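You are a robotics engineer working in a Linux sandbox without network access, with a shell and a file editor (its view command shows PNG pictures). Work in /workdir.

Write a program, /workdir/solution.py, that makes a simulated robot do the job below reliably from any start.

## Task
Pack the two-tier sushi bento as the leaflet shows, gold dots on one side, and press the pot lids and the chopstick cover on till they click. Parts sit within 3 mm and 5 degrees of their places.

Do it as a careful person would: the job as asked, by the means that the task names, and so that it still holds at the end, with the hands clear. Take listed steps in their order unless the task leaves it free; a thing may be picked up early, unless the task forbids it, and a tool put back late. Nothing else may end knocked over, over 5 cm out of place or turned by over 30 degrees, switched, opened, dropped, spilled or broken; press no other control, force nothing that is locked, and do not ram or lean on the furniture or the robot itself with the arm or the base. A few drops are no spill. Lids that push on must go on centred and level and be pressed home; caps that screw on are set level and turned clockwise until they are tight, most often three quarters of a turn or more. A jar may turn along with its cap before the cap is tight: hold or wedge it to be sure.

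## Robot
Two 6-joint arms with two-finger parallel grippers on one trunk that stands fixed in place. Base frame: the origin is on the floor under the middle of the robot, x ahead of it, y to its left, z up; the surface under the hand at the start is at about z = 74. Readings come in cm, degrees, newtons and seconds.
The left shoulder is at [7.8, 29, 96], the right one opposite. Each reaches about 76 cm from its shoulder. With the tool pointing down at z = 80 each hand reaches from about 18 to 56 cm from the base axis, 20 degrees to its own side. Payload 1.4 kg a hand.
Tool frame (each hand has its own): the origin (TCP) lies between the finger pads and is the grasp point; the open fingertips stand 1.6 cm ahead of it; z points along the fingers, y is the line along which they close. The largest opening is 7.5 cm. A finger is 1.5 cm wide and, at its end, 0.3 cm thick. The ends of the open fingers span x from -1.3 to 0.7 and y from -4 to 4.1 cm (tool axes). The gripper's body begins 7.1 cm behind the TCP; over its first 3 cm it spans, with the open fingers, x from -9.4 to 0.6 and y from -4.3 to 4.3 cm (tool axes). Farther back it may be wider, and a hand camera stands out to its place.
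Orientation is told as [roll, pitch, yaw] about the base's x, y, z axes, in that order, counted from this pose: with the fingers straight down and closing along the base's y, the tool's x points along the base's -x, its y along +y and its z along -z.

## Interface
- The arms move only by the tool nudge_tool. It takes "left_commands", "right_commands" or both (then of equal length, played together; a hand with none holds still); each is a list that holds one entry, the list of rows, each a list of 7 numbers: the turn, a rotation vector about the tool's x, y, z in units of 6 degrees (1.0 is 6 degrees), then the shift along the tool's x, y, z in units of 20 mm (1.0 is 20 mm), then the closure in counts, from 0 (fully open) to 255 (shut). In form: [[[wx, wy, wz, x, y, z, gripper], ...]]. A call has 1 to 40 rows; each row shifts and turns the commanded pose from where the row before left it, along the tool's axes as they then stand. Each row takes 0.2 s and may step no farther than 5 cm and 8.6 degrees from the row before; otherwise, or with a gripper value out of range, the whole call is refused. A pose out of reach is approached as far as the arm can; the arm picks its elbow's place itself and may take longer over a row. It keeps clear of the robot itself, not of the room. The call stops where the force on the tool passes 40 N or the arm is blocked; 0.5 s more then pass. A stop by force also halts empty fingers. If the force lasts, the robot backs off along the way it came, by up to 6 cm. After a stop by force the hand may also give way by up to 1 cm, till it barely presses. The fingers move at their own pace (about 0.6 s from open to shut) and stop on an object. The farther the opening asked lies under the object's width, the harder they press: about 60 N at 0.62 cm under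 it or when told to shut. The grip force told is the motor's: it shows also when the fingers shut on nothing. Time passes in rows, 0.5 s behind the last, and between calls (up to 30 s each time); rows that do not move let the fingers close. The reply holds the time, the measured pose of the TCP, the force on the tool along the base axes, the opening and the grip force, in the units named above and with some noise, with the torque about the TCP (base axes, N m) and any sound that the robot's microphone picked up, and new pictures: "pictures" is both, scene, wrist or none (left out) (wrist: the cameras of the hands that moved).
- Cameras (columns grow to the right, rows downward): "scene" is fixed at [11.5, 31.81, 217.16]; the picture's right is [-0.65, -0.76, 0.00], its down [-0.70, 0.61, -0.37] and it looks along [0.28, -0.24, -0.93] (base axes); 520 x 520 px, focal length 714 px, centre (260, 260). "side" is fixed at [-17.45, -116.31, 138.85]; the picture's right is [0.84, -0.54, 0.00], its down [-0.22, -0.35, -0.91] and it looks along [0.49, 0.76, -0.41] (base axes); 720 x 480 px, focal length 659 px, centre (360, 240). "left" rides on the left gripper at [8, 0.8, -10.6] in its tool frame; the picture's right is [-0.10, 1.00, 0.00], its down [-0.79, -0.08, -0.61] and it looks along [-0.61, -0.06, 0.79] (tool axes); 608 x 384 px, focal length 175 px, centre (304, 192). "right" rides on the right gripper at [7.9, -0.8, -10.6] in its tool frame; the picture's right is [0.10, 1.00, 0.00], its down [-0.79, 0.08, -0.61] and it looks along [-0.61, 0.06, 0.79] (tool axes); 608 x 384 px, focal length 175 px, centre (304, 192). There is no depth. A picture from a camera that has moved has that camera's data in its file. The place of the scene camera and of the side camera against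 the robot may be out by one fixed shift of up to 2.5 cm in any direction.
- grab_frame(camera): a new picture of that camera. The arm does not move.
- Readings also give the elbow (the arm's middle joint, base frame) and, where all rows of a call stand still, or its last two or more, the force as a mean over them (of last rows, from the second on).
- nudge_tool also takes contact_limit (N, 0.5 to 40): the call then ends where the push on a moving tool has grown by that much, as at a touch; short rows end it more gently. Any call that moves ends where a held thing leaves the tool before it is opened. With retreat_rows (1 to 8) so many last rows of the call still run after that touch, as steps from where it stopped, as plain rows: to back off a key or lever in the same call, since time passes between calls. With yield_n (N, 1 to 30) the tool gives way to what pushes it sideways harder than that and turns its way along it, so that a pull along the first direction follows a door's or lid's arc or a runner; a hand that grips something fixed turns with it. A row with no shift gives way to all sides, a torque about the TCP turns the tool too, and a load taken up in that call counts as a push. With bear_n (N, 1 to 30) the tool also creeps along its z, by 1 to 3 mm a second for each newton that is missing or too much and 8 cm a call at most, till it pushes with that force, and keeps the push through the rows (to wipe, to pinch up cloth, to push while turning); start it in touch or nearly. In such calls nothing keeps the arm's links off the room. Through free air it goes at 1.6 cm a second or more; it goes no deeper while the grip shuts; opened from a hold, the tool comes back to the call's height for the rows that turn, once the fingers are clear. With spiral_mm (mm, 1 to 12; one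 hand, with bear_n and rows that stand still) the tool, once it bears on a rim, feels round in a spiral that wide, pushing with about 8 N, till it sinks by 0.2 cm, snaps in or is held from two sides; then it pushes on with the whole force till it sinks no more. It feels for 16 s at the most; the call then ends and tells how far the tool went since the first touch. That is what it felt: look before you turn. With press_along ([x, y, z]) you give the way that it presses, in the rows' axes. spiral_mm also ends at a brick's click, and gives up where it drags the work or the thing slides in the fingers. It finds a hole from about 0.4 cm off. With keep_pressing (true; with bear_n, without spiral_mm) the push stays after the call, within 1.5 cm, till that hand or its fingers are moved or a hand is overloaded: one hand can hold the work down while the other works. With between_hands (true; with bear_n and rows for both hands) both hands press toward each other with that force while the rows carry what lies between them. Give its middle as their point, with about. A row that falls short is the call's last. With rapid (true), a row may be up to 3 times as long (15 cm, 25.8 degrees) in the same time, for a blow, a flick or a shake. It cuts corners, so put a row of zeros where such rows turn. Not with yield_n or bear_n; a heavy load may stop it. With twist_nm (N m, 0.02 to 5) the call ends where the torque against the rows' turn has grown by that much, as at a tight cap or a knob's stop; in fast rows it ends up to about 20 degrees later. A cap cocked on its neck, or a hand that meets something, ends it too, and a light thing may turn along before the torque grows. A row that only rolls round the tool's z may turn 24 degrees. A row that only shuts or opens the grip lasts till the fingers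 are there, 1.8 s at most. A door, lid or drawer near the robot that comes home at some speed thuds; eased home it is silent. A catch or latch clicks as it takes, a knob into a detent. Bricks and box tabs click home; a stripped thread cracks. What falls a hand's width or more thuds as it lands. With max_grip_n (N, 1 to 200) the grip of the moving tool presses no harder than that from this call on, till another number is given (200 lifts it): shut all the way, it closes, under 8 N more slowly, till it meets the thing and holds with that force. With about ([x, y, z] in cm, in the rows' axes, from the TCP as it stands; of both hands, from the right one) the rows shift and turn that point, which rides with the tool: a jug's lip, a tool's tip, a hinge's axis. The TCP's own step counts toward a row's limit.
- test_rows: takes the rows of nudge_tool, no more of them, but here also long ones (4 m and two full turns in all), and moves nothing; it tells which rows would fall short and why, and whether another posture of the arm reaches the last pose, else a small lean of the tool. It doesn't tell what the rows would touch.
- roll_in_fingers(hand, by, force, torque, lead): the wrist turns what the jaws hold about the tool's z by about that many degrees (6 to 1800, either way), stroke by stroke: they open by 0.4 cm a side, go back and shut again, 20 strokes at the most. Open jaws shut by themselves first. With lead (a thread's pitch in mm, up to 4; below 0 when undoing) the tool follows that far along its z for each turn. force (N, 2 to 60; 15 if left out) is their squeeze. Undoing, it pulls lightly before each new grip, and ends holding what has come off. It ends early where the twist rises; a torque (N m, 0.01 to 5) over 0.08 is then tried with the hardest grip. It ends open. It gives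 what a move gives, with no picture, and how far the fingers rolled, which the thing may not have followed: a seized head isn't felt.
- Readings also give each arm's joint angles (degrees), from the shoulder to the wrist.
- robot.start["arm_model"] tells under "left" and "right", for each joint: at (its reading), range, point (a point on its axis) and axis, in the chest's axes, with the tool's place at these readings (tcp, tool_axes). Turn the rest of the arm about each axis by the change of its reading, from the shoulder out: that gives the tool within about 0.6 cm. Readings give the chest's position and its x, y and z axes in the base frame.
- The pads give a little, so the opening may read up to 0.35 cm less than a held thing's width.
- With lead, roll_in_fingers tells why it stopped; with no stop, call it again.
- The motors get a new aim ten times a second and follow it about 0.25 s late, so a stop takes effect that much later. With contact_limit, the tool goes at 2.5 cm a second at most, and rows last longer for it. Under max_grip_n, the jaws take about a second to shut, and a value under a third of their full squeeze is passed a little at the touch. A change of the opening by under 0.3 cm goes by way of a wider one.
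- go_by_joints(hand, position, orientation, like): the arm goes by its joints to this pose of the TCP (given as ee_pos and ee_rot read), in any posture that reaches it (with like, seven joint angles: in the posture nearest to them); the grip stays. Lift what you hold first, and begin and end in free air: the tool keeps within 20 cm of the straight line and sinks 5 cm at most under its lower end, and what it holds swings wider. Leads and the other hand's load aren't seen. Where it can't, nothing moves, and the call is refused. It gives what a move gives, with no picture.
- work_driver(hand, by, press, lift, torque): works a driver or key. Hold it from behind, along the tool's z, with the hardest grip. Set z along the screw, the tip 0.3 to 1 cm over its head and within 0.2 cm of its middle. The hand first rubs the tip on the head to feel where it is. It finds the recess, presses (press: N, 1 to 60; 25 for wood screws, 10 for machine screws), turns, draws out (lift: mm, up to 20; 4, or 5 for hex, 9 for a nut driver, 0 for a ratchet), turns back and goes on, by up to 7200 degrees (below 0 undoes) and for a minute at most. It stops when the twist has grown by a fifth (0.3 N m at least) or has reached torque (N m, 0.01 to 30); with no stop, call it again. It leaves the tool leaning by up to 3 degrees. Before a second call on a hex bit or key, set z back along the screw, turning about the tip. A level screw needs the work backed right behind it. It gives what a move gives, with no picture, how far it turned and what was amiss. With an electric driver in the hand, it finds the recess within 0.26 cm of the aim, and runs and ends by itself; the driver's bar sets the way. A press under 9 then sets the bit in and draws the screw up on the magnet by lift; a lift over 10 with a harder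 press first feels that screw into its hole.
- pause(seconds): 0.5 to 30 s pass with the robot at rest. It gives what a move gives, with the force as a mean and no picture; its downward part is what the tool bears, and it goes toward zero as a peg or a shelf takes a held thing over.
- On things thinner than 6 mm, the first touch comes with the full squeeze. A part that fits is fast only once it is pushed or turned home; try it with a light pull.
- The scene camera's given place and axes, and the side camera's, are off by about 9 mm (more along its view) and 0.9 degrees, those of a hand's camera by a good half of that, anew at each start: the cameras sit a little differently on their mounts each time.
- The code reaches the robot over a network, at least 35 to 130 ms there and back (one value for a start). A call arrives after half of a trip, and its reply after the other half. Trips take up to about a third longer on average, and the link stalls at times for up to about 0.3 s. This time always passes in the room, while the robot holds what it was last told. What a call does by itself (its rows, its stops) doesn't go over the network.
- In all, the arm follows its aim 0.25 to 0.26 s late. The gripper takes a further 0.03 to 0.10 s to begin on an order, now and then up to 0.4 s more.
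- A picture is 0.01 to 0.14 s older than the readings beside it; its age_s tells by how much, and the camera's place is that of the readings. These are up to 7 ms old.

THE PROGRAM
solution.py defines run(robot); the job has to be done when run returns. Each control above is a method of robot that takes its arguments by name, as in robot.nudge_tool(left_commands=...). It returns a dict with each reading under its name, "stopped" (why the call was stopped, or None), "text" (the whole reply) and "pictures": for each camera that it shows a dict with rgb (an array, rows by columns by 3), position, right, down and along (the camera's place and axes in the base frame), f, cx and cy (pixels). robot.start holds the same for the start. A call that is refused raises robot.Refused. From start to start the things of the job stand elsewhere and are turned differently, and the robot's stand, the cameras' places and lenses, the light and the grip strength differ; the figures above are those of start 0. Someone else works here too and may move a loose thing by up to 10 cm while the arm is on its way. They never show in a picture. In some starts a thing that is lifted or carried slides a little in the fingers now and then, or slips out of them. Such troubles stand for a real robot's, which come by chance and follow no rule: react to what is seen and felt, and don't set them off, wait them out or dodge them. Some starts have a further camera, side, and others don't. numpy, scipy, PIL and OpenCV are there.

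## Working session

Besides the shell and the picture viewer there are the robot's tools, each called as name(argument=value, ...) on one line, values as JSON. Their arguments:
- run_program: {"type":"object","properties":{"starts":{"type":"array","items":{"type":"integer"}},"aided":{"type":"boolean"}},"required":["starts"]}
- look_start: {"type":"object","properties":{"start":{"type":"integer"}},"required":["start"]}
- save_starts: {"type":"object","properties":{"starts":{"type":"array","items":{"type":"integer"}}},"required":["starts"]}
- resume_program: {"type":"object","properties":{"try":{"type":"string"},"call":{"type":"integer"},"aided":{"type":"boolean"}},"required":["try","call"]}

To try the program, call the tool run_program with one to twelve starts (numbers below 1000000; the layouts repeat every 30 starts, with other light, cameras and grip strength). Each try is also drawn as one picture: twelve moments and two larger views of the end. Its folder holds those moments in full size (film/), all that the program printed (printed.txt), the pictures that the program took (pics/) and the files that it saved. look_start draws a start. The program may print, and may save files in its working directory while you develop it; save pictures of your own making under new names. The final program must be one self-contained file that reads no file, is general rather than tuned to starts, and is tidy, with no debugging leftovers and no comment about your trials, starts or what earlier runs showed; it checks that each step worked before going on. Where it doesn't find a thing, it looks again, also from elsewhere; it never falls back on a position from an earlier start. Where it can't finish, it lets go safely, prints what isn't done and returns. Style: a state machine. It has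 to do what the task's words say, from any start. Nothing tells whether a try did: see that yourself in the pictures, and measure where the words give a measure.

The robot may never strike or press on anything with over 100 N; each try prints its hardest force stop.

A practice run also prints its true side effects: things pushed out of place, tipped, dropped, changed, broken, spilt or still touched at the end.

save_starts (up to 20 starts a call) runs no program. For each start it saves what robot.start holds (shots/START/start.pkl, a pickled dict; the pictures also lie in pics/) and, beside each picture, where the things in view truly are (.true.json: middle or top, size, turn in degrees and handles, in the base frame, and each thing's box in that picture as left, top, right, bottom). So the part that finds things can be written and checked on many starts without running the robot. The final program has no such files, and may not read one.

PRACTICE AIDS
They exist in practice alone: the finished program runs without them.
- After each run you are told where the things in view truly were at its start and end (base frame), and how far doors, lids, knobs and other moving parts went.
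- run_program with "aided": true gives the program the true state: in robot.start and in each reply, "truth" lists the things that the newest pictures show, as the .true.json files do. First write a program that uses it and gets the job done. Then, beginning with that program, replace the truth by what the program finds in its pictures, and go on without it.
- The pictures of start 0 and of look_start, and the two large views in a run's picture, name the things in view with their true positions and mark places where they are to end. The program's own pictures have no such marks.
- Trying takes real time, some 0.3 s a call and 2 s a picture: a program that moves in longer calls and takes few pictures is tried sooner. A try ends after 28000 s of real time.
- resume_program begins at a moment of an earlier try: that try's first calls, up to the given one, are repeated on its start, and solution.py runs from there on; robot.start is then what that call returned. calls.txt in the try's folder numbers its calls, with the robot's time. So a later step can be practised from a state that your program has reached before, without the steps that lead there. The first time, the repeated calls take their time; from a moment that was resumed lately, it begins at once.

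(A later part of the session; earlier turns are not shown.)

```bash
cd /workdir && cat m/c_vision.py
```

```text
# -------------------------------------------------------------------------------------- colours

# For each colour, in a picture balanced to white paper and to the table's brightness: the mean and
# the spread of log brightness, of log red over green and of log green over blue, and how common it is.
COLOURS = {
    'table': (4.65, 0.22, 0.23, 0.35, 0.05, 0.06, 30),
    'sheen': (4.88, 0.12, 0.10, 0.13, 0.04, 0.05, 3),
    'black': (3.60, 0.02, -0.01, 0.45, 0.05, 0.05, 5),
    'glare': (4.50, 0.0, -0.01, 0.35, 0.035, 0.035, 1),
    'red': (4.70, 0.98, 0.12, 0.35, 0.20, 0.09, 4),
    'chilli': (4.80, 1.10, 0.32, 0.30, 0.10, 0.05, 1.5),
    'pink': (5.00, 0.52, 0.03, 0.25, 0.16, 0.05, 0.5),
    'green': (4.35, -0.27, 0.78, 0.35, 0.09, 0.17, 1),
    'nori': (3.78, -0.01, 0.18, 0.30, 0.08, 0.09, 0.5),
    'rice': (5.18, 0.10, 0.23, 0.16, 0.045, 0.06, 1),
    'cream': (5.25, 0.02, 0.11, 0.20, 0.04, 0.04, 1),
    'white': (5.22, 0.0, 0.0, 0.24, 0.025, 0.025, 5),
    'gold': (4.85, 0.27, 0.92, 0.35, 0.09, 0.22, 0.5),
    'bamboo': (5.15, 0.19, 0.33, 0.20, 0.045, 0.07, 1),
    'carrot': (5.28, 0.50, 0.70, 0.17, 0.12, 0.20, 0.3),
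    'avocado': (5.13, -0.21, 0.72, 0.16, 0.08, 0.22, 0.3),
    'cabbage': (5.15, 0.95, -0.66, 0.18, 0.30, 0.24, 0.3),
}
TABLE_LEVEL, SHADES = 85.0, 64


def tones(rgb):
    logs = np.log(rgb + 10.0)
    return np.stack([logs.max(-1), logs[..., 0] - logs[..., 1], logs[..., 1] - logs[..., 2]], -1)


def colour_tables():
    """For each cell of a grid over the square roots of r, g and b: how likely each colour is, and how
    well the cell fits each colour if that may lie in shade."""
    levels = ((np.arange(SHADES) + 0.5) * 18 / SHADES) ** 2
    grid = tones(np.stack(np.meshgrid(levels, levels, levels, indexing='ij'), -1).reshape(-1, 3))
    odds, fits = {}, {}
    for name, (*mean, light, red, blue, share) in COLOURS.items():
        sigma = np.array([light, red, blue])
        odds[name] = share / sigma.prod() * (1 + (((grid - mean) / sigma) ** 2).sum(1) / 8) ** -5.5
        shade = np.clip(grid[:, :1] - mean[0], -1.1, 0)
        shaded = tones(np.maximum(np.exp(mean[0] - np.array([0, mean[1], mean[1] + mean[2]])
                                         - max(0, -mean[1], -mean[1] - mean[2])) - 10, 0) * np.exp(1.1 * shade))
        fits[name] = np.exp(-(((grid - shaded) / (sigma + [0, 0.03, 0.03])) ** 2).sum(1) / 6).astype(np.float32)
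    total = sum(odds.values()) + 0.5
    return {name: (value / total).astype(np.float32) for name, value in odds.items()}, fits


COLOUR_ODDS, COLOUR_FITS = colour_tables()


def colour_gain(pictures):
    """The gains that make a camera show white things grey and the table at its usual brightness."""
    pixels = np.vstack([cv2.blur(picture['rgb'], (3, 3))[::3, ::3].reshape(-1, 3) for picture in pictures])
    pixels = pixels[pixels.max(1) < 245].astype(np.float32)
    cast, bins = np.log((pixels[:, :2] + 1) / (pixels[:, 1:] + 1)), np.arange(-0.12, 0.2, 0.005)
    counts = np.histogram2d(*cast.T, bins, weights=pixels[:, 1] ** 4)[0]
    red, blue = bins[list(np.unravel_index(cv2.GaussianBlur(counts, (0, 0), 2).argmax(), counts.shape))] + 0.0025
    gain = np.exp([-red, 0, blue])
    table = np.abs(tones(pixels * gain)[:, 1:] - COLOURS['table'][1:3]).max(1) < 0.06
    return (gain * TABLE_LEVEL / np.median(pixels[table & (pixels[:, 1] > 30), 1])).astype(np.float32)


def balanced(rgb, gain):
    """The picture with these gains; a channel that is overexposed is at least as bright as the others."""
    result = rgb.astype(np.float32) * gain
    return np.where(rgb > 248, result.max(2, keepdims=True), result)


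def sample(image, pixels, outside=0.0):
    pixels = np.clip(pixels, -1000, 5000).astype(np.float32)
    return cv2.remap(image, pixels[..., 0], pixels[..., 1], cv2.INTER_LINEAR, borderValue=outside)


class View:
    """A picture. pose is where its camera was; clear is 1 where the gripper is not in the way."""

    def __init__(self, picture, gain, pose):
        self.rgb = cv2.GaussianBlur(balanced(picture['rgb'], gain), (0, 0), 0.5)
        self.focal = picture['f']
        self.centre = np.array([picture['cx'], picture['cy']]) - 0.5
        self.pose = pose
        self.clear = np.zeros(self.rgb.shape[:2], np.float32)
        self.clear[2:-2, 2:-2] = 1
        shade = np.minimum(np.sqrt(self.rgb) * (SHADES / 18), SHADES - 1).astype(np.int32)
        self.cell = (shade[..., 0] * SHADES + shade[..., 1]) * SHADES + shade[..., 2]
        self.maps = {}

    def shows(self, colours):
        """How likely each pixel is to have one of the colours."""
        if colours not in self.maps:
            self.maps[colours] = sum(COLOUR_ODDS[name][self.cell] for name in colours)
            if colours == WOOD:
                self.maps[colours] *= self.stands_out()
        return self.maps[colours]

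    def may_show(self, colours):
        """Like shows, but also for the colours in shade."""
        if ('shaded', colours) not in self.maps:
            fits = [0.6 * COLOUR_FITS[name][self.cell] for name in colours if name in COLOUR_FITS]
            self.maps['shaded', colours] = np.max(fits + [self.shows(colours)], 0)
        return self.maps['shaded', colours]

    def yellowness(self):
        return np.log(np.clip(self.rgb @ np.float32([0.5, 1, -0.5]), 0, None) + 10)

    def stands_out(self):
        """How much yellower and lighter than its surroundings a narrow thing is at each pixel."""
        window = np.ones((27, 27) if self.focal < 400 else (11, 11), np.uint8)
        return np.clip(cv2.morphologyEx(self.yellowness(), cv2.MORPH_TOPHAT, window) * 5 - 0.5, 0, 1)

    def pixels(self, points):
        """The pixels of points given in the camera's frame."""
        return points[..., :2] / np.maximum(points[..., 2:], 1e-3) * self.focal + self.centre

    def project(self, points):
        return self.pixels(place(inverse(self.pose), points))

    def without(self, parts):
        """The view with these parts hidden."""
        view = copy.copy(self)
        view.clear = self.clear.copy()
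        for part in parts:
            points = place(inverse(self.pose) @ part.world(), part.kind.body.corners)
            if points[:, 2].max() > 2:
                view.cover(np.c_[points[:, :2], np.maximum(points[:, 2], 1)], 0)
        return view

    def cover(self, points, grow):
        """Marks the hull of these points, given in the camera's frame, as hidden."""
        hull = cv2.convexHull(np.clip(self.pixels(points), -3000, 3000).round().astype(np.int32))
        cv2.fillConvexPoly(self.clear, hull, 0)
        cv2.polylines(self.clear, [hull], True, 0, 2 * grow + 1)


# ------------------------------------------------------------------------------ fitting outlines

Fit = namedtuple('Fit', 'step information seen share')
EDGE_NOISE = 0.6


def outline_points(view, outline, relative):
    """Points along a silhouette, a few pixels apart, and for each the way along it, outside on its right."""
    eye = inverse(relative)[:3, 3]
    edges = outline.solid.silhouette(eye)
    height = edges[:, :, 2].mean(1)
    sight = eye - outline.solid.centre
    faces = outline.facing is None or sight @ outline.facing > 0.2 * norm(sight)
    edges = edges[(height >= outline.low) & (height <= outline.high) & faces]
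    start, along = edges[:, 0], edges[:, 1] - edges[:, 0]
    across = np.cross(start - eye, along)
    spans = norm(across) / (norm(start - eye) * norm(start + along - eye)) * view.focal
    marks = np.r_[0, np.cumsum(spans)]
    at = np.arange(1.0, marks[-1], max(2.5, marks[-1] / 160))
    k = np.searchsorted(marks, at) - 1
    side = np.sign(((start - outline.solid.centre) * across).sum(1))
    return start[k] + along[k] * ((at - marks[k]) / spans[k])[:, None], along[k] * side[k, None]


def find_edges(view, colours, pixels, normals, reach):
    """Along each normal, how far off the colours end, and how sure that is. With no colours, any edge will do."""
    offsets = np.arange(-reach - 2.5, reach + 2.6, 0.5)
    lines = pixels[:, None] + normals[:, None] * offsets[:, None]
    rgb = sample(view.rgb, lines)
    change = rgb[:, 7:-3] - rgb[:, 3:-7]
    if colours in (BLACK, RED):
        change -= 0.75 * change.mean(2, keepdims=True)
    slope, offsets = norm(change), offsets[5:-5]
    peak = slope >= cv2.dilate(slope, np.ones((1, 3), np.uint8))
    sure = peak * slope / (slope + 10)
    if colours:
        inside, outside = (cv2.blur(sample(image, lines), (3, 1)) for image in (view.may_show(colours), view.shows(colours)))
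        sure *= np.clip(1.5 * inside[:, 1:-9], 0, 1) * (1 - 0.8 * outside[:, 9:-1])
    sure *= cv2.erode(sample(view.clear, lines), np.ones((1, 7), np.uint8))[:, 5:-5] > 0.99
    best = (sure * np.exp(-0.5 * (offsets / reach) ** 2)).argmax(1)
    rows = np.arange(len(best))
    weight = np.clip(slope - 0.6 * slope[rows, best, None], 0, None) + 1e-6
    weight *= np.abs(offsets - offsets[best, None]) <= 1.5
    return (weight * offsets).sum(1) / weight.sum(1), np.clip(3 * sure[rows, best] - 0.3, 0, 1)


def pixel_jacobian(view, relative, points, normals):
    """How far each point moves along its normal for a step of the part in its own axes."""
    seen = place(relative, points)
    gradient = np.c_[normals, -(normals * seen[:, :2]).sum(1) / seen[:, 2]] * view.focal / seen[:, 2:]
    gradient = gradient @ relative[:3, :3]
    return np.c_[gradient, np.cross(points, gradient)]


def fit_outlines(view, contours, relative, prior, start, reaches):
    """Moves a part, from relative @ pose_of(start) in the camera's frame, till its outlines lie on the
    picture's edges. contours(pose) gives each visible outline with its points and directions;
    prior is the covariance of the step. The edges of one outline may share a small bias."""
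    step, stiffness = start, np.linalg.inv(prior)
    for reach in reaches:
        pose, found = relative @ pose_of(step), []
        for outline, points, along in contours(pose):
            pixels = view.pixels(place(pose, points))
            keep = (place(pose, points)[:, 2] > 2) & (sample(view.clear, pixels[None])[0] > 0.99)
            if keep.sum() < 3:
                continue
            points, pixels = points[keep], pixels[keep]
            normals = np.cross(place(pose, points), along[keep] @ pose[:3, :3].T)[:, :2]
            normals /= norm(normals)[:, None]
            offset, sure = find_edges(view, outline.colours, pixels, normals, reach)
            angle = np.arctan2(normals[:, 1], normals[:, 0])[:, None]
            bias = np.c_[np.cos(angle * [0, 1, 2]), np.sin(angle * [1, 2])] * outline.bias
            found.append((points, normals, pixels + normals * offset[:, None], sure, bias))
        if not found:
            return Fit(step, np.zeros((6, 6)), 0, 0.0)
        for scale in (reach / 2, reach / 3, reach / 4):
            pose = relative @ pose_of(step)
            information, pull, hits = np.zeros((6, 6)), np.zeros(6), []
            for points, normals, targets, sure, bias in found:
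                miss = ((targets - view.pixels(place(pose, points))) * normals).sum(1)
                weight = sure / (1 + (miss / max(scale, 0.7)) ** 2) ** 2 / EDGE_NOISE ** 2
                columns = np.c_[pixel_jacobian(view, pose, points, normals), miss]
                shared = (bias.T * weight) @ columns
                sums = (columns.T * weight) @ columns - shared.T @ np.linalg.solve(
                    (bias.T * weight) @ bias + np.eye(5), shared)
                information += sums[:6, :6]
                pull += sums[:6, 6]
                hits.append(sure * (np.abs(miss) < 1 + bias[0, 0]))
            step = step_of(pose_of(step) @ pose_of(np.linalg.solve(information + stiffness, pull - stiffness @ step)))
    hits = np.concatenate(hits)
    return Fit(step, information, len(hits), hits.mean())


# ------------------------------------------------------------------------------ searching the table

Hit = namedtuple('Hit', 'score x y yaw')


def ground_map(views, colours, heights, xs, ys):
    """For a grid over the table, how much each cell shows the colours at all these heights, and
    whether it was seen; the views count the more the finer they are."""
    total, weights = 0.0, 1e-9
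    for view in views:
        member, weight = 1.0, 1.0
        for z in heights:
            origin = place(inverse(view.pose), np.array([[0, 0, z]]))[0].astype(np.float32)
            axes = view.pose[:3, :3].astype(np.float32)
            points = origin + xs[None, :, None] * axes[0] + ys[:, None, None] * axes[1]
            pixels = view.pixels(points)
            member = np.minimum(member, sample(view.shows(colours), pixels))
            weight = np.minimum(weight, sample(view.clear, pixels))
        weight = weight * view.focal ** 2 * (view.pose[2, 3] - z) / norm(points) ** 3
        total, weights = total + member * weight, weights + weight
    seen = np.minimum(weights / 8, 1)
    return (total / weights * seen).astype(np.float32), seen.astype(np.float32)


def stencil(patch, yaw, cell, half):
    """A patch, turned, as a filter on the grid."""
    mask = np.zeros((2 * half + 1, 2 * half + 1), np.uint8).repeat(4, 0).repeat(4, 1)
    for polygon, value in ((patch.area, 255), (patch.hole, 0)):
        if polygon is not None:
            corners = (polygon @ turn('z', yaw)[:2, :2].T / cell + half) * 4 + 1.5
            cv2.fillPoly(mask, [(corners * 16).round().astype(np.int32)], value, shift=4)
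    mask = cv2.resize(mask.astype(np.float32), None, fx=0.25, fy=0.25, interpolation=cv2.INTER_AREA)
    return mask / mask.sum()


def search(views, kind, floor, low, high, yaws=None, count=1):
    """The best places for a part that stands at this height with its middle between low and high."""
    size = max(norm(patch.area).max() for patch in kind.patches)
    cell = 0.45 if size > 10 else 0.22
    half = math.ceil(size / cell) + 1
    xs, ys = (np.arange(a - half * cell, b + (half + 1) * cell, cell, np.float32) for a, b in zip(low, high))
    maps = [ground_map(views, patch.colours, [floor + z for z in patch.heights], xs, ys) for patch in kind.patches]
    if yaws is None:
        yaws = np.arange(0, kind.period or 1, 50 / size)
    best, best_yaw = 0.0, 0.0
    for yaw in yaws:
        score = 1.0
        for patch, (member, seen) in zip(kind.patches, maps):
            mask = stencil(patch, yaw, cell, half)
            member, seen = (cv2.matchTemplate(image, mask, cv2.TM_CCORR) for image in (member, seen))
            score = score * (member if patch.wanted else seen - member) / np.maximum(seen, 0.6)
        best, best_yaw = np.maximum(score, best), np.where(score > best, yaw, best_yaw)
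    hits = []
    for _ in range(count):
        row, column = np.unravel_index(best.argmax(), best.shape)
        hits.append(Hit(float(best[row, column]), float(xs[column + half]), float(ys[row + half]), best_yaw[row, column]))
        taken = rounded(kind.plan, 1.0) @ turn('z', hits[-1].yaw)[:2, :2].T / cell + (column, row)
        cv2.fillPoly(best, [taken.round().astype(np.int32)], 0)
    return hits
```

```bash
cd /workdir && cat m/d_world.py m/e_arm.py
```

```text
# ------------------------------------------------------------------------------ the world model

def frame(node):
    return node.world() if node else np.eye(4)


class Node:
    """Something with an uncertain pose in the frame of its parent."""

    def __init__(self, model, parent, pose, sigma):
        self.model, self.parent, self.pose = model, parent, pose
        self.span = model.add(self, sigma)

    def world(self):
        return frame(self.parent) @ self.pose

    def jacobian(self):
        """The step, in the world's axes, that each unknown of the model gives this node."""
        result = self.parent.jacobian() if self.parent else np.zeros((6, len(self.model.covariance)))
        result[:, self.span] += self.own_jacobian()
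        return result

    def own_jacobian(self):
        return adjoint(self.world())

    def correct(self, change):
        self.pose = self.pose @ pose_of(change)

    def put(self, parent, pose, sigma):
        """Forgets what was known, and takes this pose in the world, fixed to this parent."""
        self.parent = parent
        self.pose = inverse(frame(parent)) @ pose
        self.model.forget(self.span, sigma)


class Part(Node):
    def __init__(self, model, kind, pose, sigma):
        super().__init__(model, None, pose, sigma)
        self.kind, self.facing = kind, 0.0
        model.parts.append(self)

    def __str__(self):
        return self.kind.name

    def base(self):
        """The lowest part of the stack that it belongs to."""
        return self.parent.base() if isinstance(self.parent, Part) else self

    def family(self):
        """The part with all that rides on it."""
        return [self] + [each for part in self.model.parts if part.parent is self for each in part.family()]

    def spin(self, degrees):
        """Turns its own axes about their z."""
        self.pose = self.pose @ turn('z', degrees)
        change, covariance = adjoint(turn('z', -degrees)), self.model.covariance
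        covariance[self.span] = change @ covariance[self.span]
        covariance[:, self.span] = covariance[:, self.span] @ change.T


class Tool(Node):
    """A hand's true pose. Its joints are off by a fixed amount, by sag and by their play, yet the
    fingertips are read nearly right in the middle of the arm's range."""

    OFFSET = [0.1, 1, 1, 3.5, 3, 5]
    SAG = [0.4, 0.4, 0.4, 0.4]
    PLAY = [0.3, 0.15, 0.15, 0.2, 0.2, 0.3]

    def __init__(self, model, foot):
        stand = Node(model, None, shift(*foot, SHOULDER_HEIGHT), spread(1.5, 0.7, 0.8, 1.2))
        super().__init__(model, stand, np.eye(4), self.OFFSET + self.SAG + self.PLAY)
        self.foot, self.errors = foot, np.zeros(self.span.stop - self.span.start)
        self.reading = self.angles = self.twists = None
        self.read(shift(foot[0] + 35, foot[1], TABLE + 6) @ DOWN)
        model.absorb(self, None, Fit(np.zeros(6), np.diag([10.0] * 3 + [0.0] * 3), 0, 0))

    def mixing(self, q):
        """How the errors add up at the joints."""
        forearm, hand = np.sin(np.cumsum(q[1:4])[1:] * DEG)
        levers = [np.sin(q[1] * DEG) + forearm - 1.4, 2 * (forearm - 0.9), 2 * hand, 2 * np.sin(q[4] * DEG)]
        return np.c_[np.eye(6), np.eye(6)[:, 1:5] * levers, np.eye(6)]

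    def read(self, pose):
        """Takes a new reading; the joints that have moved lie anywhere in their play again."""
        angles = backward(self.foot, pose)
        travel = np.full(6, 99.0) if self.angles is None else np.abs(angles - self.angles)
        kept = np.exp(-travel / 1.0 - travel.max() / 10)
        self.errors[-6:] *= kept
        self.model.fade(slice(self.span.stop - 6, self.span.stop), kept, self.PLAY)
        self.reading, self.angles = pose, angles
        self.correct(0.0)

    def correct(self, change):
        self.errors += change
        true, twists = forward((0, 0), self.angles + self.mixing(self.angles) @ self.errors)
        lower = shift(z=-SHOULDER_HEIGHT)
        self.pose = lower @ true @ inverse(forward(self.foot, self.angles)[0]) @ self.reading
        self.twists = adjoint(lower) @ twists @ self.mixing(self.angles) * DEG

    def own_jacobian(self):
        return adjoint(self.parent.world()) @ self.twists

    def angles_for(self, poses):
        """About what the joints read with the tool truly at these poses."""
        return backward((0, 0), shift(z=SHOULDER_HEIGHT) @ inverse(self.parent.world()) @ poses) - self.errors[:6]

    def reading_for(self, pose):
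        angles = self.angles_for(pose)
        return forward(self.foot, angles - self.mixing(angles)[:, 6:] @ self.errors[6:])[0]

    def pose_at(self, angles):
        true = forward((0, 0), angles + self.mixing(angles) @ self.errors)[0]
        return self.parent.world() @ shift(z=-SHOULDER_HEIGHT) @ true


class Model:
    """All nodes with their joint covariance: a Kalman filter over poses."""

    def __init__(self):
        self.nodes, self.parts = [], []
        self.covariance = np.zeros((0, 0))

    def add(self, node, sigma):
        span = slice(len(self.covariance), len(self.covariance) + len(sigma))
        self.covariance = np.pad(self.covariance, (0, len(sigma)))
        self.nodes.append(node)
        self.forget(span, sigma)
        return span

    def fade(self, span, kept, sigma):
        self.covariance[span] *= kept[:, None]
        self.covariance[:, span] *= kept
        self.covariance[span, span] += np.diag((1 - kept ** 2) * np.square(sigma))

    def forget(self, span, sigma):
        self.fade(span, np.zeros(len(sigma)), sigma)

    def hand_over(self, node, parent):
        """Fixes a node to another parent, keeping what is known of its pose."""
        pose, jacobian, _ = self.relation(node, parent)
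        self.covariance[node.span] = jacobian @ self.covariance
        self.covariance[:, node.span] = self.covariance @ jacobian.T
        node.parent, node.pose = parent, pose

    def loosen(self, node, sigma):
        self.covariance[node.span, node.span] += np.diag(np.square(sigma))

    def relation(self, node, other):
        """The node's pose in the other's frame, its jacobian in the node's axes and its covariance."""
        pose = node.world()
        jacobian = adjoint(inverse(pose)) @ (node.jacobian() - (other.jacobian() if other else 0))
        return inverse(frame(other)) @ pose, jacobian, jacobian @ self.covariance @ jacobian.T + 1e-9 * np.eye(6)

    def absorb(self, node, other, fit):
        """Corrects all nodes by a fit of this node in the other's frame."""
        relative, jacobian, prior = self.relation(node, other)
        gain = self.covariance @ jacobian.T @ np.linalg.inv(prior)
        target = relative @ pose_of(fit.step)
        for _ in range(2):
            change = gain @ step_of(inverse(node.world()) @ frame(other) @ target)
            for each in self.nodes:
                if change[each.span].any():
                    each.correct(change[each.span])
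        self.covariance -= gain @ (prior - np.linalg.inv(np.linalg.inv(prior) + fit.information)) @ gain.T
        self.covariance = (self.covariance + self.covariance.T) / 2

    def visible(self, part, eye, points, poses=None):
        """Which points of a part's outline can be told from the eye: no part is in front of them,
        and no large one of the same colours behind. poses holds parts that are taken to lie elsewhere."""
        free = np.ones(len(points), bool)
        middle, rays = points.mean(0), (points - eye) / norm(points - eye)[:, None]
        size, sight = norm(points - middle).max(), (middle - eye) / norm(middle - eye)
        for other in self.parts:
            pose = poses[other] if poses and other in poses else other.world()
            if other is part or norm(np.cross(pose[:3, 3] - eye, sight)) > size + other.kind.radius + other.kind.height:
                continue
            alike = (part.kind.large and other.kind.large and other.parent is None and other.family() == [other]
                     and other.kind.patches[0].colours == part.kind.patches[0].colours)
            local = place(inverse(pose), np.vstack([eye, points + rays * (30 if alike else -0.4)]))
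            for block in other.kind.blocks:
                free &= ~block.hides(local[0], local[1:], 0.12)
        return free

    def fit(self, view, camera, part, members, start, reaches):
        """Fits the outlines of some parts that move as one with this part."""
        relative, _, prior = self.relation(part, camera)
        view.pose = camera.world()
        inner = {each: inverse(part.world()) @ each.world() for each in members + part.family()}

        def contours(pose):
            poses = {each: view.pose @ pose @ inner[each] for each in inner}
            for member in members:
                for outline in member.kind.outlines:
                    points, along = outline_points(view, outline, pose @ inner[member])
                    if len(points) > 2:
                        free = self.visible(member, view.pose[:3, 3], place(poses[member], points), poses)
                        if free.any():
                            yield outline, place(inner[member], points[free]), along[free] @ inner[member][:3, :3].T

        return fit_outlines(view, contours, relative, prior, start, reaches)

    def lay_flat(self, part, host, seat):
        """Takes it as known that a part rests level at the height of this seat."""
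        step = step_of(inverse(part.world()) @ nearest_turn(0, frame(host) @ seat, part.world()))
        information = np.diag([0, 0, 0.03 ** -2, (0.5 * DEG) ** -2, (0.5 * DEG) ** -2, 0])
        prior = self.relation(part, host)[2]
        step = np.linalg.solve(np.linalg.inv(prior) + information, information @ step)
        self.absorb(part, host, Fit(step, information, 0, 0))


# ------------------------------------------------------------------------------------ the hands

def finger_edges(width):
    """Points on the edges of both fingers in the tool's frame, and the way along them."""
    points, along = [], []
    for side in (-1, 1):
        for line, sense in ((FINGER_BACK, -side), (FINGER_FACE, side)):
            line = (line + [0, width / 2, 0]) * [1, side, 1]
            for a, b in zip(line, line[1:]):
                count = max(3, int(norm(b - a) / 0.15))
                points += [a + (b - a) * (k + 0.5) / count for k in range(count)]
                along += [(b - a) * sense] * count
    return np.array(points), np.array(along)


def hide_gripper(view, tool, width):
    """Marks the gripper in a hand camera's view; tool is the tool's pose in the camera's frame."""
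    mirror = -np.sign(inverse(tool)[1, 3])
    for side in (-1, 1):
        finger = np.vstack([FINGER_BACK, FINGER_FACE, [[0.6, 2.6, -7], [-7, 0.4, -5.5], [-7, 2.6, -7]]])
        for piece in ([0, 1, 3, 4, 5], [1, 2, 5, 6, 7, 8, 9]):
            view.cover(place(tool, (finger[piece] + [0, width / 2, 0]) * [1, side, 1]), 2)
    view.cover(place(tool, np.array([[0.7, mirror * (y - width / 2), z] for y in (-2.6, 3.6) for z in (-5.6, -8)])), 2)
    view.cover(place(tool, np.array([[0.7, y, z] for y in (-4.6, 4.6) for z in (-6.9, -13)])), 2)


def fit_fingers(model, pictures, gain, camera, width):
    """Finds a hand camera's mount from the fingers, which stay sharp in the mean of its pictures."""
    view = View(dict(pictures[0], rgb=np.mean([picture['rgb'] for picture in pictures], 0)), gain, camera.world())
    light = np.log(cv2.GaussianBlur(view.rgb.mean(2), (0, 0), 1.2) + 15)
    view.maps['finger',] = np.clip((cv2.dilate(light, np.ones((9, 9), np.uint8)) - light) * 5, 0, 1)
    relative, _, prior = model.relation(camera.parent, camera)
    points, along = finger_edges(width)
    seen = place(relative, points[::3])
    normals = np.cross(seen, along[::3] @ relative[:3, :3].T)[:, :2]
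    normals *= 3 / norm(normals)[:, None]
    shifts = np.mgrid[-1.2:1.21:0.12, -1.2:1.21:0.12, -2.2:2.21:0.2].reshape(3, -1).T
    pixels = view.pixels(seen + shifts[:, None])
    contrast = np.clip(sample(light, pixels + normals) - sample(light, pixels - normals), -0.3, 0.3).mean(1)
    start = np.r_[shifts[contrast.argmax()] @ relative[:3, :3], 0, 0, 0]
    fit = fit_outlines(view, lambda pose: [(Outline(None, ('finger',)), points, along)], relative, prior, start, (4, 3, 2, 2))
    if fit.share > 0.5:
        model.absorb(camera.parent, camera, fit)
    return fit.share > 0.5


# ------------------------------------------------------------------------------------- the arms

# Joint angles at which an arm is out of the overhead camera's view, and out of the other arm's way.
ASIDE = np.array([-85, -20, 105, 85, 0, 0])
REST = {'right': ASIDE, 'left': np.array([12, -35, 112, 88, 0, 0])}


class Trouble(Exception):
    """Something did not go as planned."""


def camera_pose(picture):
    pose = shift(*picture['position'])
    pose[:3, :3] = Rotation.from_matrix(np.array([picture[axis] for axis in ('right', 'down', 'along')]).T).as_matrix()
    return pose


def miss(pose, goal):
    """How far a pose is from a goal: sideways, upward and in degrees."""
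    offset = pose[:3, 3] - goal[:3, 3]
    return norm(offset[:2]), offset[2], norm(step_of(inverse(goal) @ pose)[3:]) / DEG


class Arm:
    """One arm with its hand and camera. Poses are true ones, as far as the model knows them; aim is
    the commanded pose, which the soft joints trail: by sag in free air, and by their friction."""

    def __init__(self, robot, model, side):
        self.robot, self.side = robot, side
        self.foot = (6.0, 30.0 if side == 'left' else -30.0)
        self.tool = Tool(model, self.foot)
        self.take(robot.start)
        self.aim, self.opening = self.tool.reading, WIDEST
        mount = inverse(self.aim) @ camera_pose(robot.start['pictures'][side])
        self.camera = Node(model, self.tool, mount, spread(0.3, 0.6, 0.5, 0.5))
        self.gain, self.held, self.clicks = None, None, 0
        self.sag, self.friction = np.zeros(6), np.zeros(6)

    def take(self, reply):
        pose = shift(*reply[self.side + '_ee_pos'])
        pose[:3, :3] = Rotation.from_euler('xyz', reply[self.side + '_ee_rot'], degrees=True).as_matrix()
        self.tool.read(pose @ DOWN)
        self.reply, self.width = reply, reply[self.side + '_width']

    def pose(self):
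        return self.tool.world()

    def bearing(self, point):
        return math.degrees(math.atan2(point[1] - self.foot[1], point[0] - self.foot[0]))

    def play(self, aims, hold=1, **options):
        """Commands these poses in turn, and holds the last for some rows. Tells why it stopped, if it did."""
        way, closure = [self.aim], float(np.clip(255 * (1 - self.opening / WIDEST), 0, 255))
        for aim in aims:
            step = step_of(inverse(way[-1]) @ aim)
            count = math.ceil(max(norm(step[:3]) / 4.5, norm(step[3:]) / (8 * DEG), 1))
            way += [way[-1] @ pose_of(step * (k + 1) / count) for k in range(count)]
        way += [way[-1]] * hold
        for change in np.diff(backward(self.foot, np.array(way)), axis=0):
            self.friction = np.clip(self.friction + change, -JOINT_FRICTION, JOINT_FRICTION)
        steps = [step_of(inverse(a) @ b) for a, b in zip(way, way[1:])]
        rows = [[*map(float, step[3:] / (6 * DEG)), *map(float, step[:3] / 2), closure] for step in steps]
        for first in range(0, len(rows), 40):
            self.take(self.robot.nudge_tool(**{self.side + '_commands': [rows[first:first + 40]]}, **options))
            self.clicks += sum(str(self.reply.get('heard')).count(sound) for sound in ('snap', 'click'))
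            stopped = self.reply['stopped'] or next((key for key in self.reply if 'out of reach' in key), None)
            self.aim = self.tool.reading if stopped else way[min(first + 40, len(rows))]
            if stopped:
                return stopped
        return None

    def move(self, aims, hold=1, **options):
        stopped = self.play(aims, hold, **options)
        if stopped:
            raise Trouble(f'the {self.side} arm stopped: {stopped}')

    def is_free(self):
        """Notes that the hand touches nothing, so that its sag is known."""
        self.sag = backward(self.foot, self.aim) - self.tool.angles - self.friction

    def held_off(self):
        """How far the tool is held off the pose that it would take in free air: sideways and upward."""
        return miss(self.tool.reading, forward(self.foot, backward(self.foot, self.aim) - self.sag - self.friction)[0])[:2]

    def ease(self):
        """Takes the aim back, so that the arm no longer pushes."""
        step = step_of(inverse(self.aim) @ forward(self.foot, np.clip(self.tool.angles + self.sag, JOINT_LOW, JOINT_HIGH))[0])
        count = math.ceil(norm(step[:3]) + 1)
        self.move([self.aim @ pose_of(step * (k + 1) / count) for k in range(count)])
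        self.friction = np.zeros(6)

    def swing(self, waypoints):
        """Goes through free air by way of these joint angles."""
        aims = [self.aim]
        for q in waypoints:
            start = backward(self.foot, aims[-1])
            poses = [forward(self.foot, between)[0] for between in np.linspace(start, q, 7)]
            steps = np.array([step_of(inverse(a) @ b) for a, b in zip(poses, poses[1:])])
            count = math.ceil(6 * max(norm(steps[:, :3]).max() / 3, norm(steps[:, 3:]).max() / (7 * DEG)) + 1e-6)
            aims += [forward(self.foot, between)[0] for between in [*np.linspace(start, q, count + 1)[1:], q]]
        self.move(aims[1:], 0)
        log('  swing', self.side, len(aims), self.tool.angles, 'lead', self.aim[:3, 3] - self.tool.reading[:3, 3])  #D
        aside, above, _ = miss(self.tool.reading, self.aim)
        load = 1.0 if self.held and self.held.kind.large else 0.0
        if aside > 2 + load or not -2.2 - load < above < 2 or any('leant on' in key for key in self.reply):
            self.ease()
            if norm(miss(self.tool.reading, self.aim)[:2]) > 2:
                self.aim = self.tool.reading
            raise Trouble(f'the {self.side} hand is held back')
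        self.is_free()

    def line(self, pose, pace):
        """The aims that take the tool straight to a pose, with the aim as far ahead as it is now;
        joints that turn back first have their friction taken up."""
        end = self.tool.reading_for(pose) @ inverse(self.tool.reading) @ self.aim
        step = step_of(inverse(self.aim) @ end)
        if norm(step[3:]) > 25 * DEG:
            raise Trouble(f'the {self.side} hand would have to turn close to things')
        count = math.ceil(max(norm(step[:3]) / pace, norm(step[3:]) / (4 * DEG)) + 1e-6)
        angles = backward(self.foot, np.array([self.aim @ pose_of(step * (k + 1) / count) for k in range(count)]))
        change = angles[-1] - backward(self.foot, self.aim)
        angles += (np.abs(change) > 0.25) * (JOINT_FRICTION * np.sign(change) - self.friction)
        return [forward(self.foot, q)[0] for q in np.clip(angles, JOINT_LOW, JOINT_HIGH)]

    def slide(self, pose, pace=1.0):
        self.move(self.line(pose, pace))

    def settle(self, pose, sideways=0.05, upward=0.1):
        """Corrects the aim till the tool is at the pose, as near as friction allows. Tells whether its way was free."""
        for _ in range(7):
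            aside, above, turned = miss(self.pose(), pose)
            log('    settle', step_of(inverse(pose) @ self.pose()) * [1, 1, 1, 57, 57, 57], self.aim[:3, 3] - self.tool.reading[:3, 3])  #D
            if aside < sideways and abs(above) < upward and turned < 8 * sideways:
                break
            self.slide(pose)
            if norm(self.held_off()) > 1.2:
                log('    settle held back', self.aim[:3, 3] - self.tool.reading[:3, 3])  #D
                self.ease()
                return False
        return True

    def rise(self, height):
        """Goes straight up by this much."""
        start = self.pose()
        for goal in (0.8, height, height):
            if miss(self.pose(), start)[1] < goal - 0.4:
                self.slide(shift(z=goal) @ start, 0.5)
                log('    rise', (self.pose() - start)[:3, 3])  #D

    def descend(self, pose, height, stride=0.6):
        """Goes down over a pose till it is that high above it, or meets something. Tells whether it got there."""
        above, forces = miss(self.pose(), pose)[1], [self.reply[self.side + '_force'][2]]
        for _ in range(8 + 2 * abs(int((above - height) / stride))):
            if above < height + 0.15:
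                return True
            goal = max(above - stride, height)
            self.slide(shift(z=goal) @ pose, 0.4)
            before, above, (aside, held) = above, miss(self.pose(), pose)[1], self.held_off()
            forces.append(self.reply[self.side + '_force'][2])
            log('    descend %.2f aside %.2f held %.2f %.2f' % (above, miss(self.pose(), pose)[0], aside, held), self.reply[self.side + '_force'])  #D
            if max(aside, held) > 1.4 or (before - above < stride / 2 and held > 0.7 and forces[-1] > np.median(forces[:-1]) + 2.5):
                break
            if above < goal + 0.05 and math.hypot(aside, held) < 0.4:
                self.is_free()
        self.ease()
        return False

    def push(self, point, force, travel):
        """Pushes straight down at a point of the tool, harder and harder, till something clicks, the force
        is reached or the tool has gone that far; then eases off."""
        clicks, start = self.clicks, self.pose()
        for load in np.arange(4, force + 1, 3):
            at = place(self.tool.reading, point[None])[0]
            torques = forward(self.foot, self.tool.angles)[1].T @ np.r_[-UP, np.cross(at, -UP)] * load
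            aim = forward(self.foot, self.tool.angles + torques / JOINT_STIFFNESS)[0]
            self.move([self.aim @ pose_of(step_of(inverse(self.aim) @ aim) / 2), aim])
            log('    push', load, (self.pose() - start)[:3, 3], self.reply[self.side + '_force'], self.reply[self.side + '_moment'], self.clicks)  #D
            if self.clicks > clicks or miss(self.pose(), start)[1] < -travel or miss(self.pose(), start)[0] > 0.8:
                break
        self.ease()

    def open(self, opening):
        self.opening = min(opening, WIDEST)
        self.move([], 3)

    def shut(self, squeeze):
        self.opening = 0.0
        self.move([], 6, max_grip_n=squeeze)

    def picture(self):
        self.move([], 1, pictures='wrist')
        return self.reply['pictures'][self.side]

    def view(self, picture):
        view = View(picture, self.gain, self.camera.world())
        hide_gripper(view, inverse(self.camera.pose), self.width)
        return view
```

```bash
cd /workdir && cat m/f_sight.py
```

```text
# ------------------------------------------------------------------------- keeping track by sight

def rest_spread(kind):
    """How well the pose of a part is known that was found lying about; food may lie on a mat or on its edge."""
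    if kind in (*MAKI.values(), ROLL, BALL):
        return spread(0.5, 0.3, 8, 8)
    if kind in (DIVIDER, CHOPSTICK):
        return spread(0.5, 0.1, 1.5, 4)
    return spread(0.5, 0.03, 0.2, 4)


def rest_height(kind):
    return TABLE + {DIVIDER: 0.4, CHOPSTICK: 1.2}.get(kind, 0.3 if kind in (*MAKI.values(), ROLL, BALL) else 0.0)


def measure(model, view, camera, part, members=None):
    """Fits the outlines of a part, or of some that move with it, and tells how surprising the result is."""
    relative, _, prior = model.relation(part, camera)
    doubt = math.sqrt(np.trace(prior[:3, :3]) / 2)
    blur = doubt * view.focal / norm(relative[:3, 3])
    starts, view.pose, pose = [np.zeros(6)], camera.world(), part.world()
    if blur > 4 and lean_of(pose) < 25:
        turned = min(3 * math.sqrt(prior[5, 5]) / DEG, part.kind.period / 2)
        yaws = yaw_of(pose) + np.linspace(-turned, turned, 1 + 2 * int(turned * part.kind.radius / 40))
        rivals = [other for other in model.parts if other.kind is part.kind and other is not part]
        reach = min([3 * doubt] + [norm(other.world()[:2, 3] - pose[:2, 3]) / 2 for other in rivals])
        hit = search([view], part.kind, pose[2, 3], pose[:2, 3] - reach, pose[:2, 3] + reach,
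                     yaws if len(yaws) > 1 else [yaw_of(pose)])[0]
        if hit.score > 0.25:
            found = upright(hit.x, hit.y, pose[2, 3], hit.yaw) @ turn('z', -yaw_of(pose)) @ shift(*-pose[:3, 3]) @ pose
            starts.append(step_of(inverse(pose) @ found))
    fits = [model.fit(view, camera, part, members or [part], start, (9, 6, 4, 3, 2) if blur > 2 else (5, 3, 2))
            for start in starts]
    fit = max(fits, key=lambda fit: fit.share * math.sqrt(fit.seen))
    surprise = fit.step @ np.linalg.solve(prior, fit.step)
    log('    match', part, fit.seen, '%.2f' % fit.share, 'chi %.0f' % surprise, 'blur %.1f' % blur, fit.step * [1, 1, 1, 57, 57, 57])  #D
    return fit, surprise


def match(model, view, camera, part, least=0.5, most=25, members=None):
    """Corrects the model by a part's outlines in a view, if at least this share of them is found, with at
    most this surprise. Tells whether that is so, or gives None if too little of them is in sight."""
    fit, surprise = measure(model, view, camera, part, members)
    if fit.seen < 15:
        return None
    if fit.share < least or surprise > most:
        return False
    model.absorb(part, camera, fit)
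    read_mark(model, view, camera, part)
    return True


def follow(model, view, camera, part, sizes=(0.4, 1.5, 4.0), least=0.6):
    """Finds a part again that has been pushed, with all that rides on it, or has slid in the fingers."""
    held, members = isinstance(part.parent, Tool), part.family()
    top = max(members, key=lambda each: (each.kind.large, each.world()[2, 3])) if part.kind.large else part
    for size in sizes:
        covariance = model.covariance.copy()
        lean = min(10 * size, 15) if held or not part.kind.large else 2 if part.parent else 0
        model.loosen(part, spread(size, size if held else 0.3 if lean else 0, lean, 25 * size / part.kind.radius))
        if match(model, view, camera, top, least + 0.03 * size, members=members):
            return True
        model.covariance = covariance
    return False


def track(model, view, camera, part):
    """Like match, but allows that the part, or the stack that it belongs to, has moved."""
    result = match(model, view, camera, part)
    if result is False and part.base() is not part and follow(model, view, camera, part.base()):
        result = match(model, view, camera, part)
    return follow(model, view, camera, part) if result is False else result


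def track_held(model, view, camera, part):
    """Like track, for a part in the camera's own hand: the same sight again tells nothing new."""
    covariance = model.covariance.copy()
    model.loosen(part, spread(0.03, 0.1, 1.0, 0.6))
    fit, surprise = measure(model, view, camera, part)
    relative = inverse(camera.world()) @ part.world()
    before, after = (place(pose, part.kind.body.corners) for pose in (relative, relative @ pose_of(fit.step)))
    moved = np.median(norm(view.pixels(after) - view.pixels(before)))
    found = fit.seen >= 15 and fit.share > 0.5 and surprise < 25
    if found and moved > 0.5:
        model.absorb(part, camera, fit)
    else:
        model.covariance = covariance
    if found:
        read_mark(model, view, camera, part)
        return True
    return None if fit.seen < 15 else follow(model, view, camera, part, (0.4, 1.5))


def notice(model, view, camera, part):
    """Uses a part that happens to be in sight, but only where its outlines are plain."""
    fit, surprise = measure(model, view, camera, part)
    if fit.seen >= 15 and fit.share > 0.75:
        if surprise < 10:
            model.absorb(part, camera, fit)
            read_mark(model, view, camera, part)
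        else:
            follow(model, view, camera, part, (0.4,), 0.75)


def read_mark(model, view, camera, part):
    """Gathers evidence on which way round a part lies, and turns it in the model if need be."""
    view.pose = camera.world()
    if part.kind.mark:
        part.facing += mark_shown(model, view, part, 0) - mark_shown(model, view, part, 180)
    elif part.kind is CHOPSTICK:
        part.facing += read_ends(model, view, camera, part)
    if part.facing < 0:
        part.spin(180)
        part.facing *= -1


def mark_shown(model, view, part, angle):
    """From 1 if the mark shows where the part, so turned, would have it, to -1 if it does not; 0 if that is not in sight."""
    mark, pose = part.kind.mark, part.world() @ turn('z', angle)
    points = place(pose, mark.points)
    sight, pixels = view.pose[:3, 3] - points.mean(0), view.project(points)[None]
    sharp = sight @ pose[:3, :3] @ mark.facing / norm(sight) ** 2 * view.focal > 3
    if sharp and sample(view.clear, pixels).min() > 0.99 and model.visible(part, view.pose[:3, 3], points).all():
        return np.clip(sample(view.shows(mark.colours), pixels).mean() * 3 - 1, -1, 1)
    return 0.0


def read_ends(model, view, camera, part):
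    """Finds the ends of a chopstick from its width along its line. Tells how sure it is that the tip
    is where the model has it: from 1 to -1."""
    along, across, shifts = np.arange(-130, 131) / 10, np.arange(-17, 18) / 20, np.arange(-35, 36) / 10
    points = place(part.world(), np.stack(np.broadcast_arrays(along[:, None], across, 0.45), -1))
    pixels = view.project(points)
    seen = (sample(view.clear, pixels).min(1) > 0.99) & model.visible(part, view.pose[:3, 3], points[:, 17] + 0.15 * UP)
    seen &= norm(pixels[:, -1] - pixels[:, 0]) > 10
    light = np.exp(cv2.blur(sample(view.yellowness(), pixels), (1, 3)))
    ground = np.where(across < 0, light[:, :5].mean(1, keepdims=True), light[:, -5:].mean(1, keepdims=True))
    peak = light[:, 14:21].max(1, keepdims=True)
    ridge = (peak > 1.12 * ground).all(1)
    seen &= ridge | (peak < 1.12 * ground).all(1)
    body = ridge & seen & (np.abs(along) < 6)
    if body.sum() < 20:
        return 0.0
    width = ridge * np.clip((light - ground) / np.maximum(peak - ground, 1), 0, 1)[:, 5:-5].sum(1)
    shapes = np.interp(np.array([1, -1])[:, None, None] * (along - shifts[:, None]), (-8.5, 5.6, 8.5), (1, 1, 0.5), 0, 0)
    costs = np.minimum(np.abs(width / np.median(width[body]) - shapes), 0.5) @ seen / 10
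    sense, best = np.unravel_index(costs.argmin(), costs.shape)
    log('    ends', sense, shifts[best], '%.2f %.2f %.2f/%.2f' % (*costs.min(1), costs[:, np.abs(shifts - shifts[best]) > 0.55].min(), seen.sum() / 110))  #D
    if costs[:, np.abs(shifts - shifts[best]) > 0.55].min() < costs.min() + 0.15 or costs.min() > seen.sum() / 110:
        return 0.0
    if abs(shifts[best]) > 0.25:
        model.loosen(part, np.r_[2 * abs(shifts[best]), np.zeros(5)])
        model.absorb(part, camera, Fit(np.r_[shifts[best], np.zeros(5)], np.diag([25.0, 0, 0, 0, 0, 0]), 0, 0))
    return np.clip((costs[1].min() - costs[0].min()) * 3, -1, 1)
```

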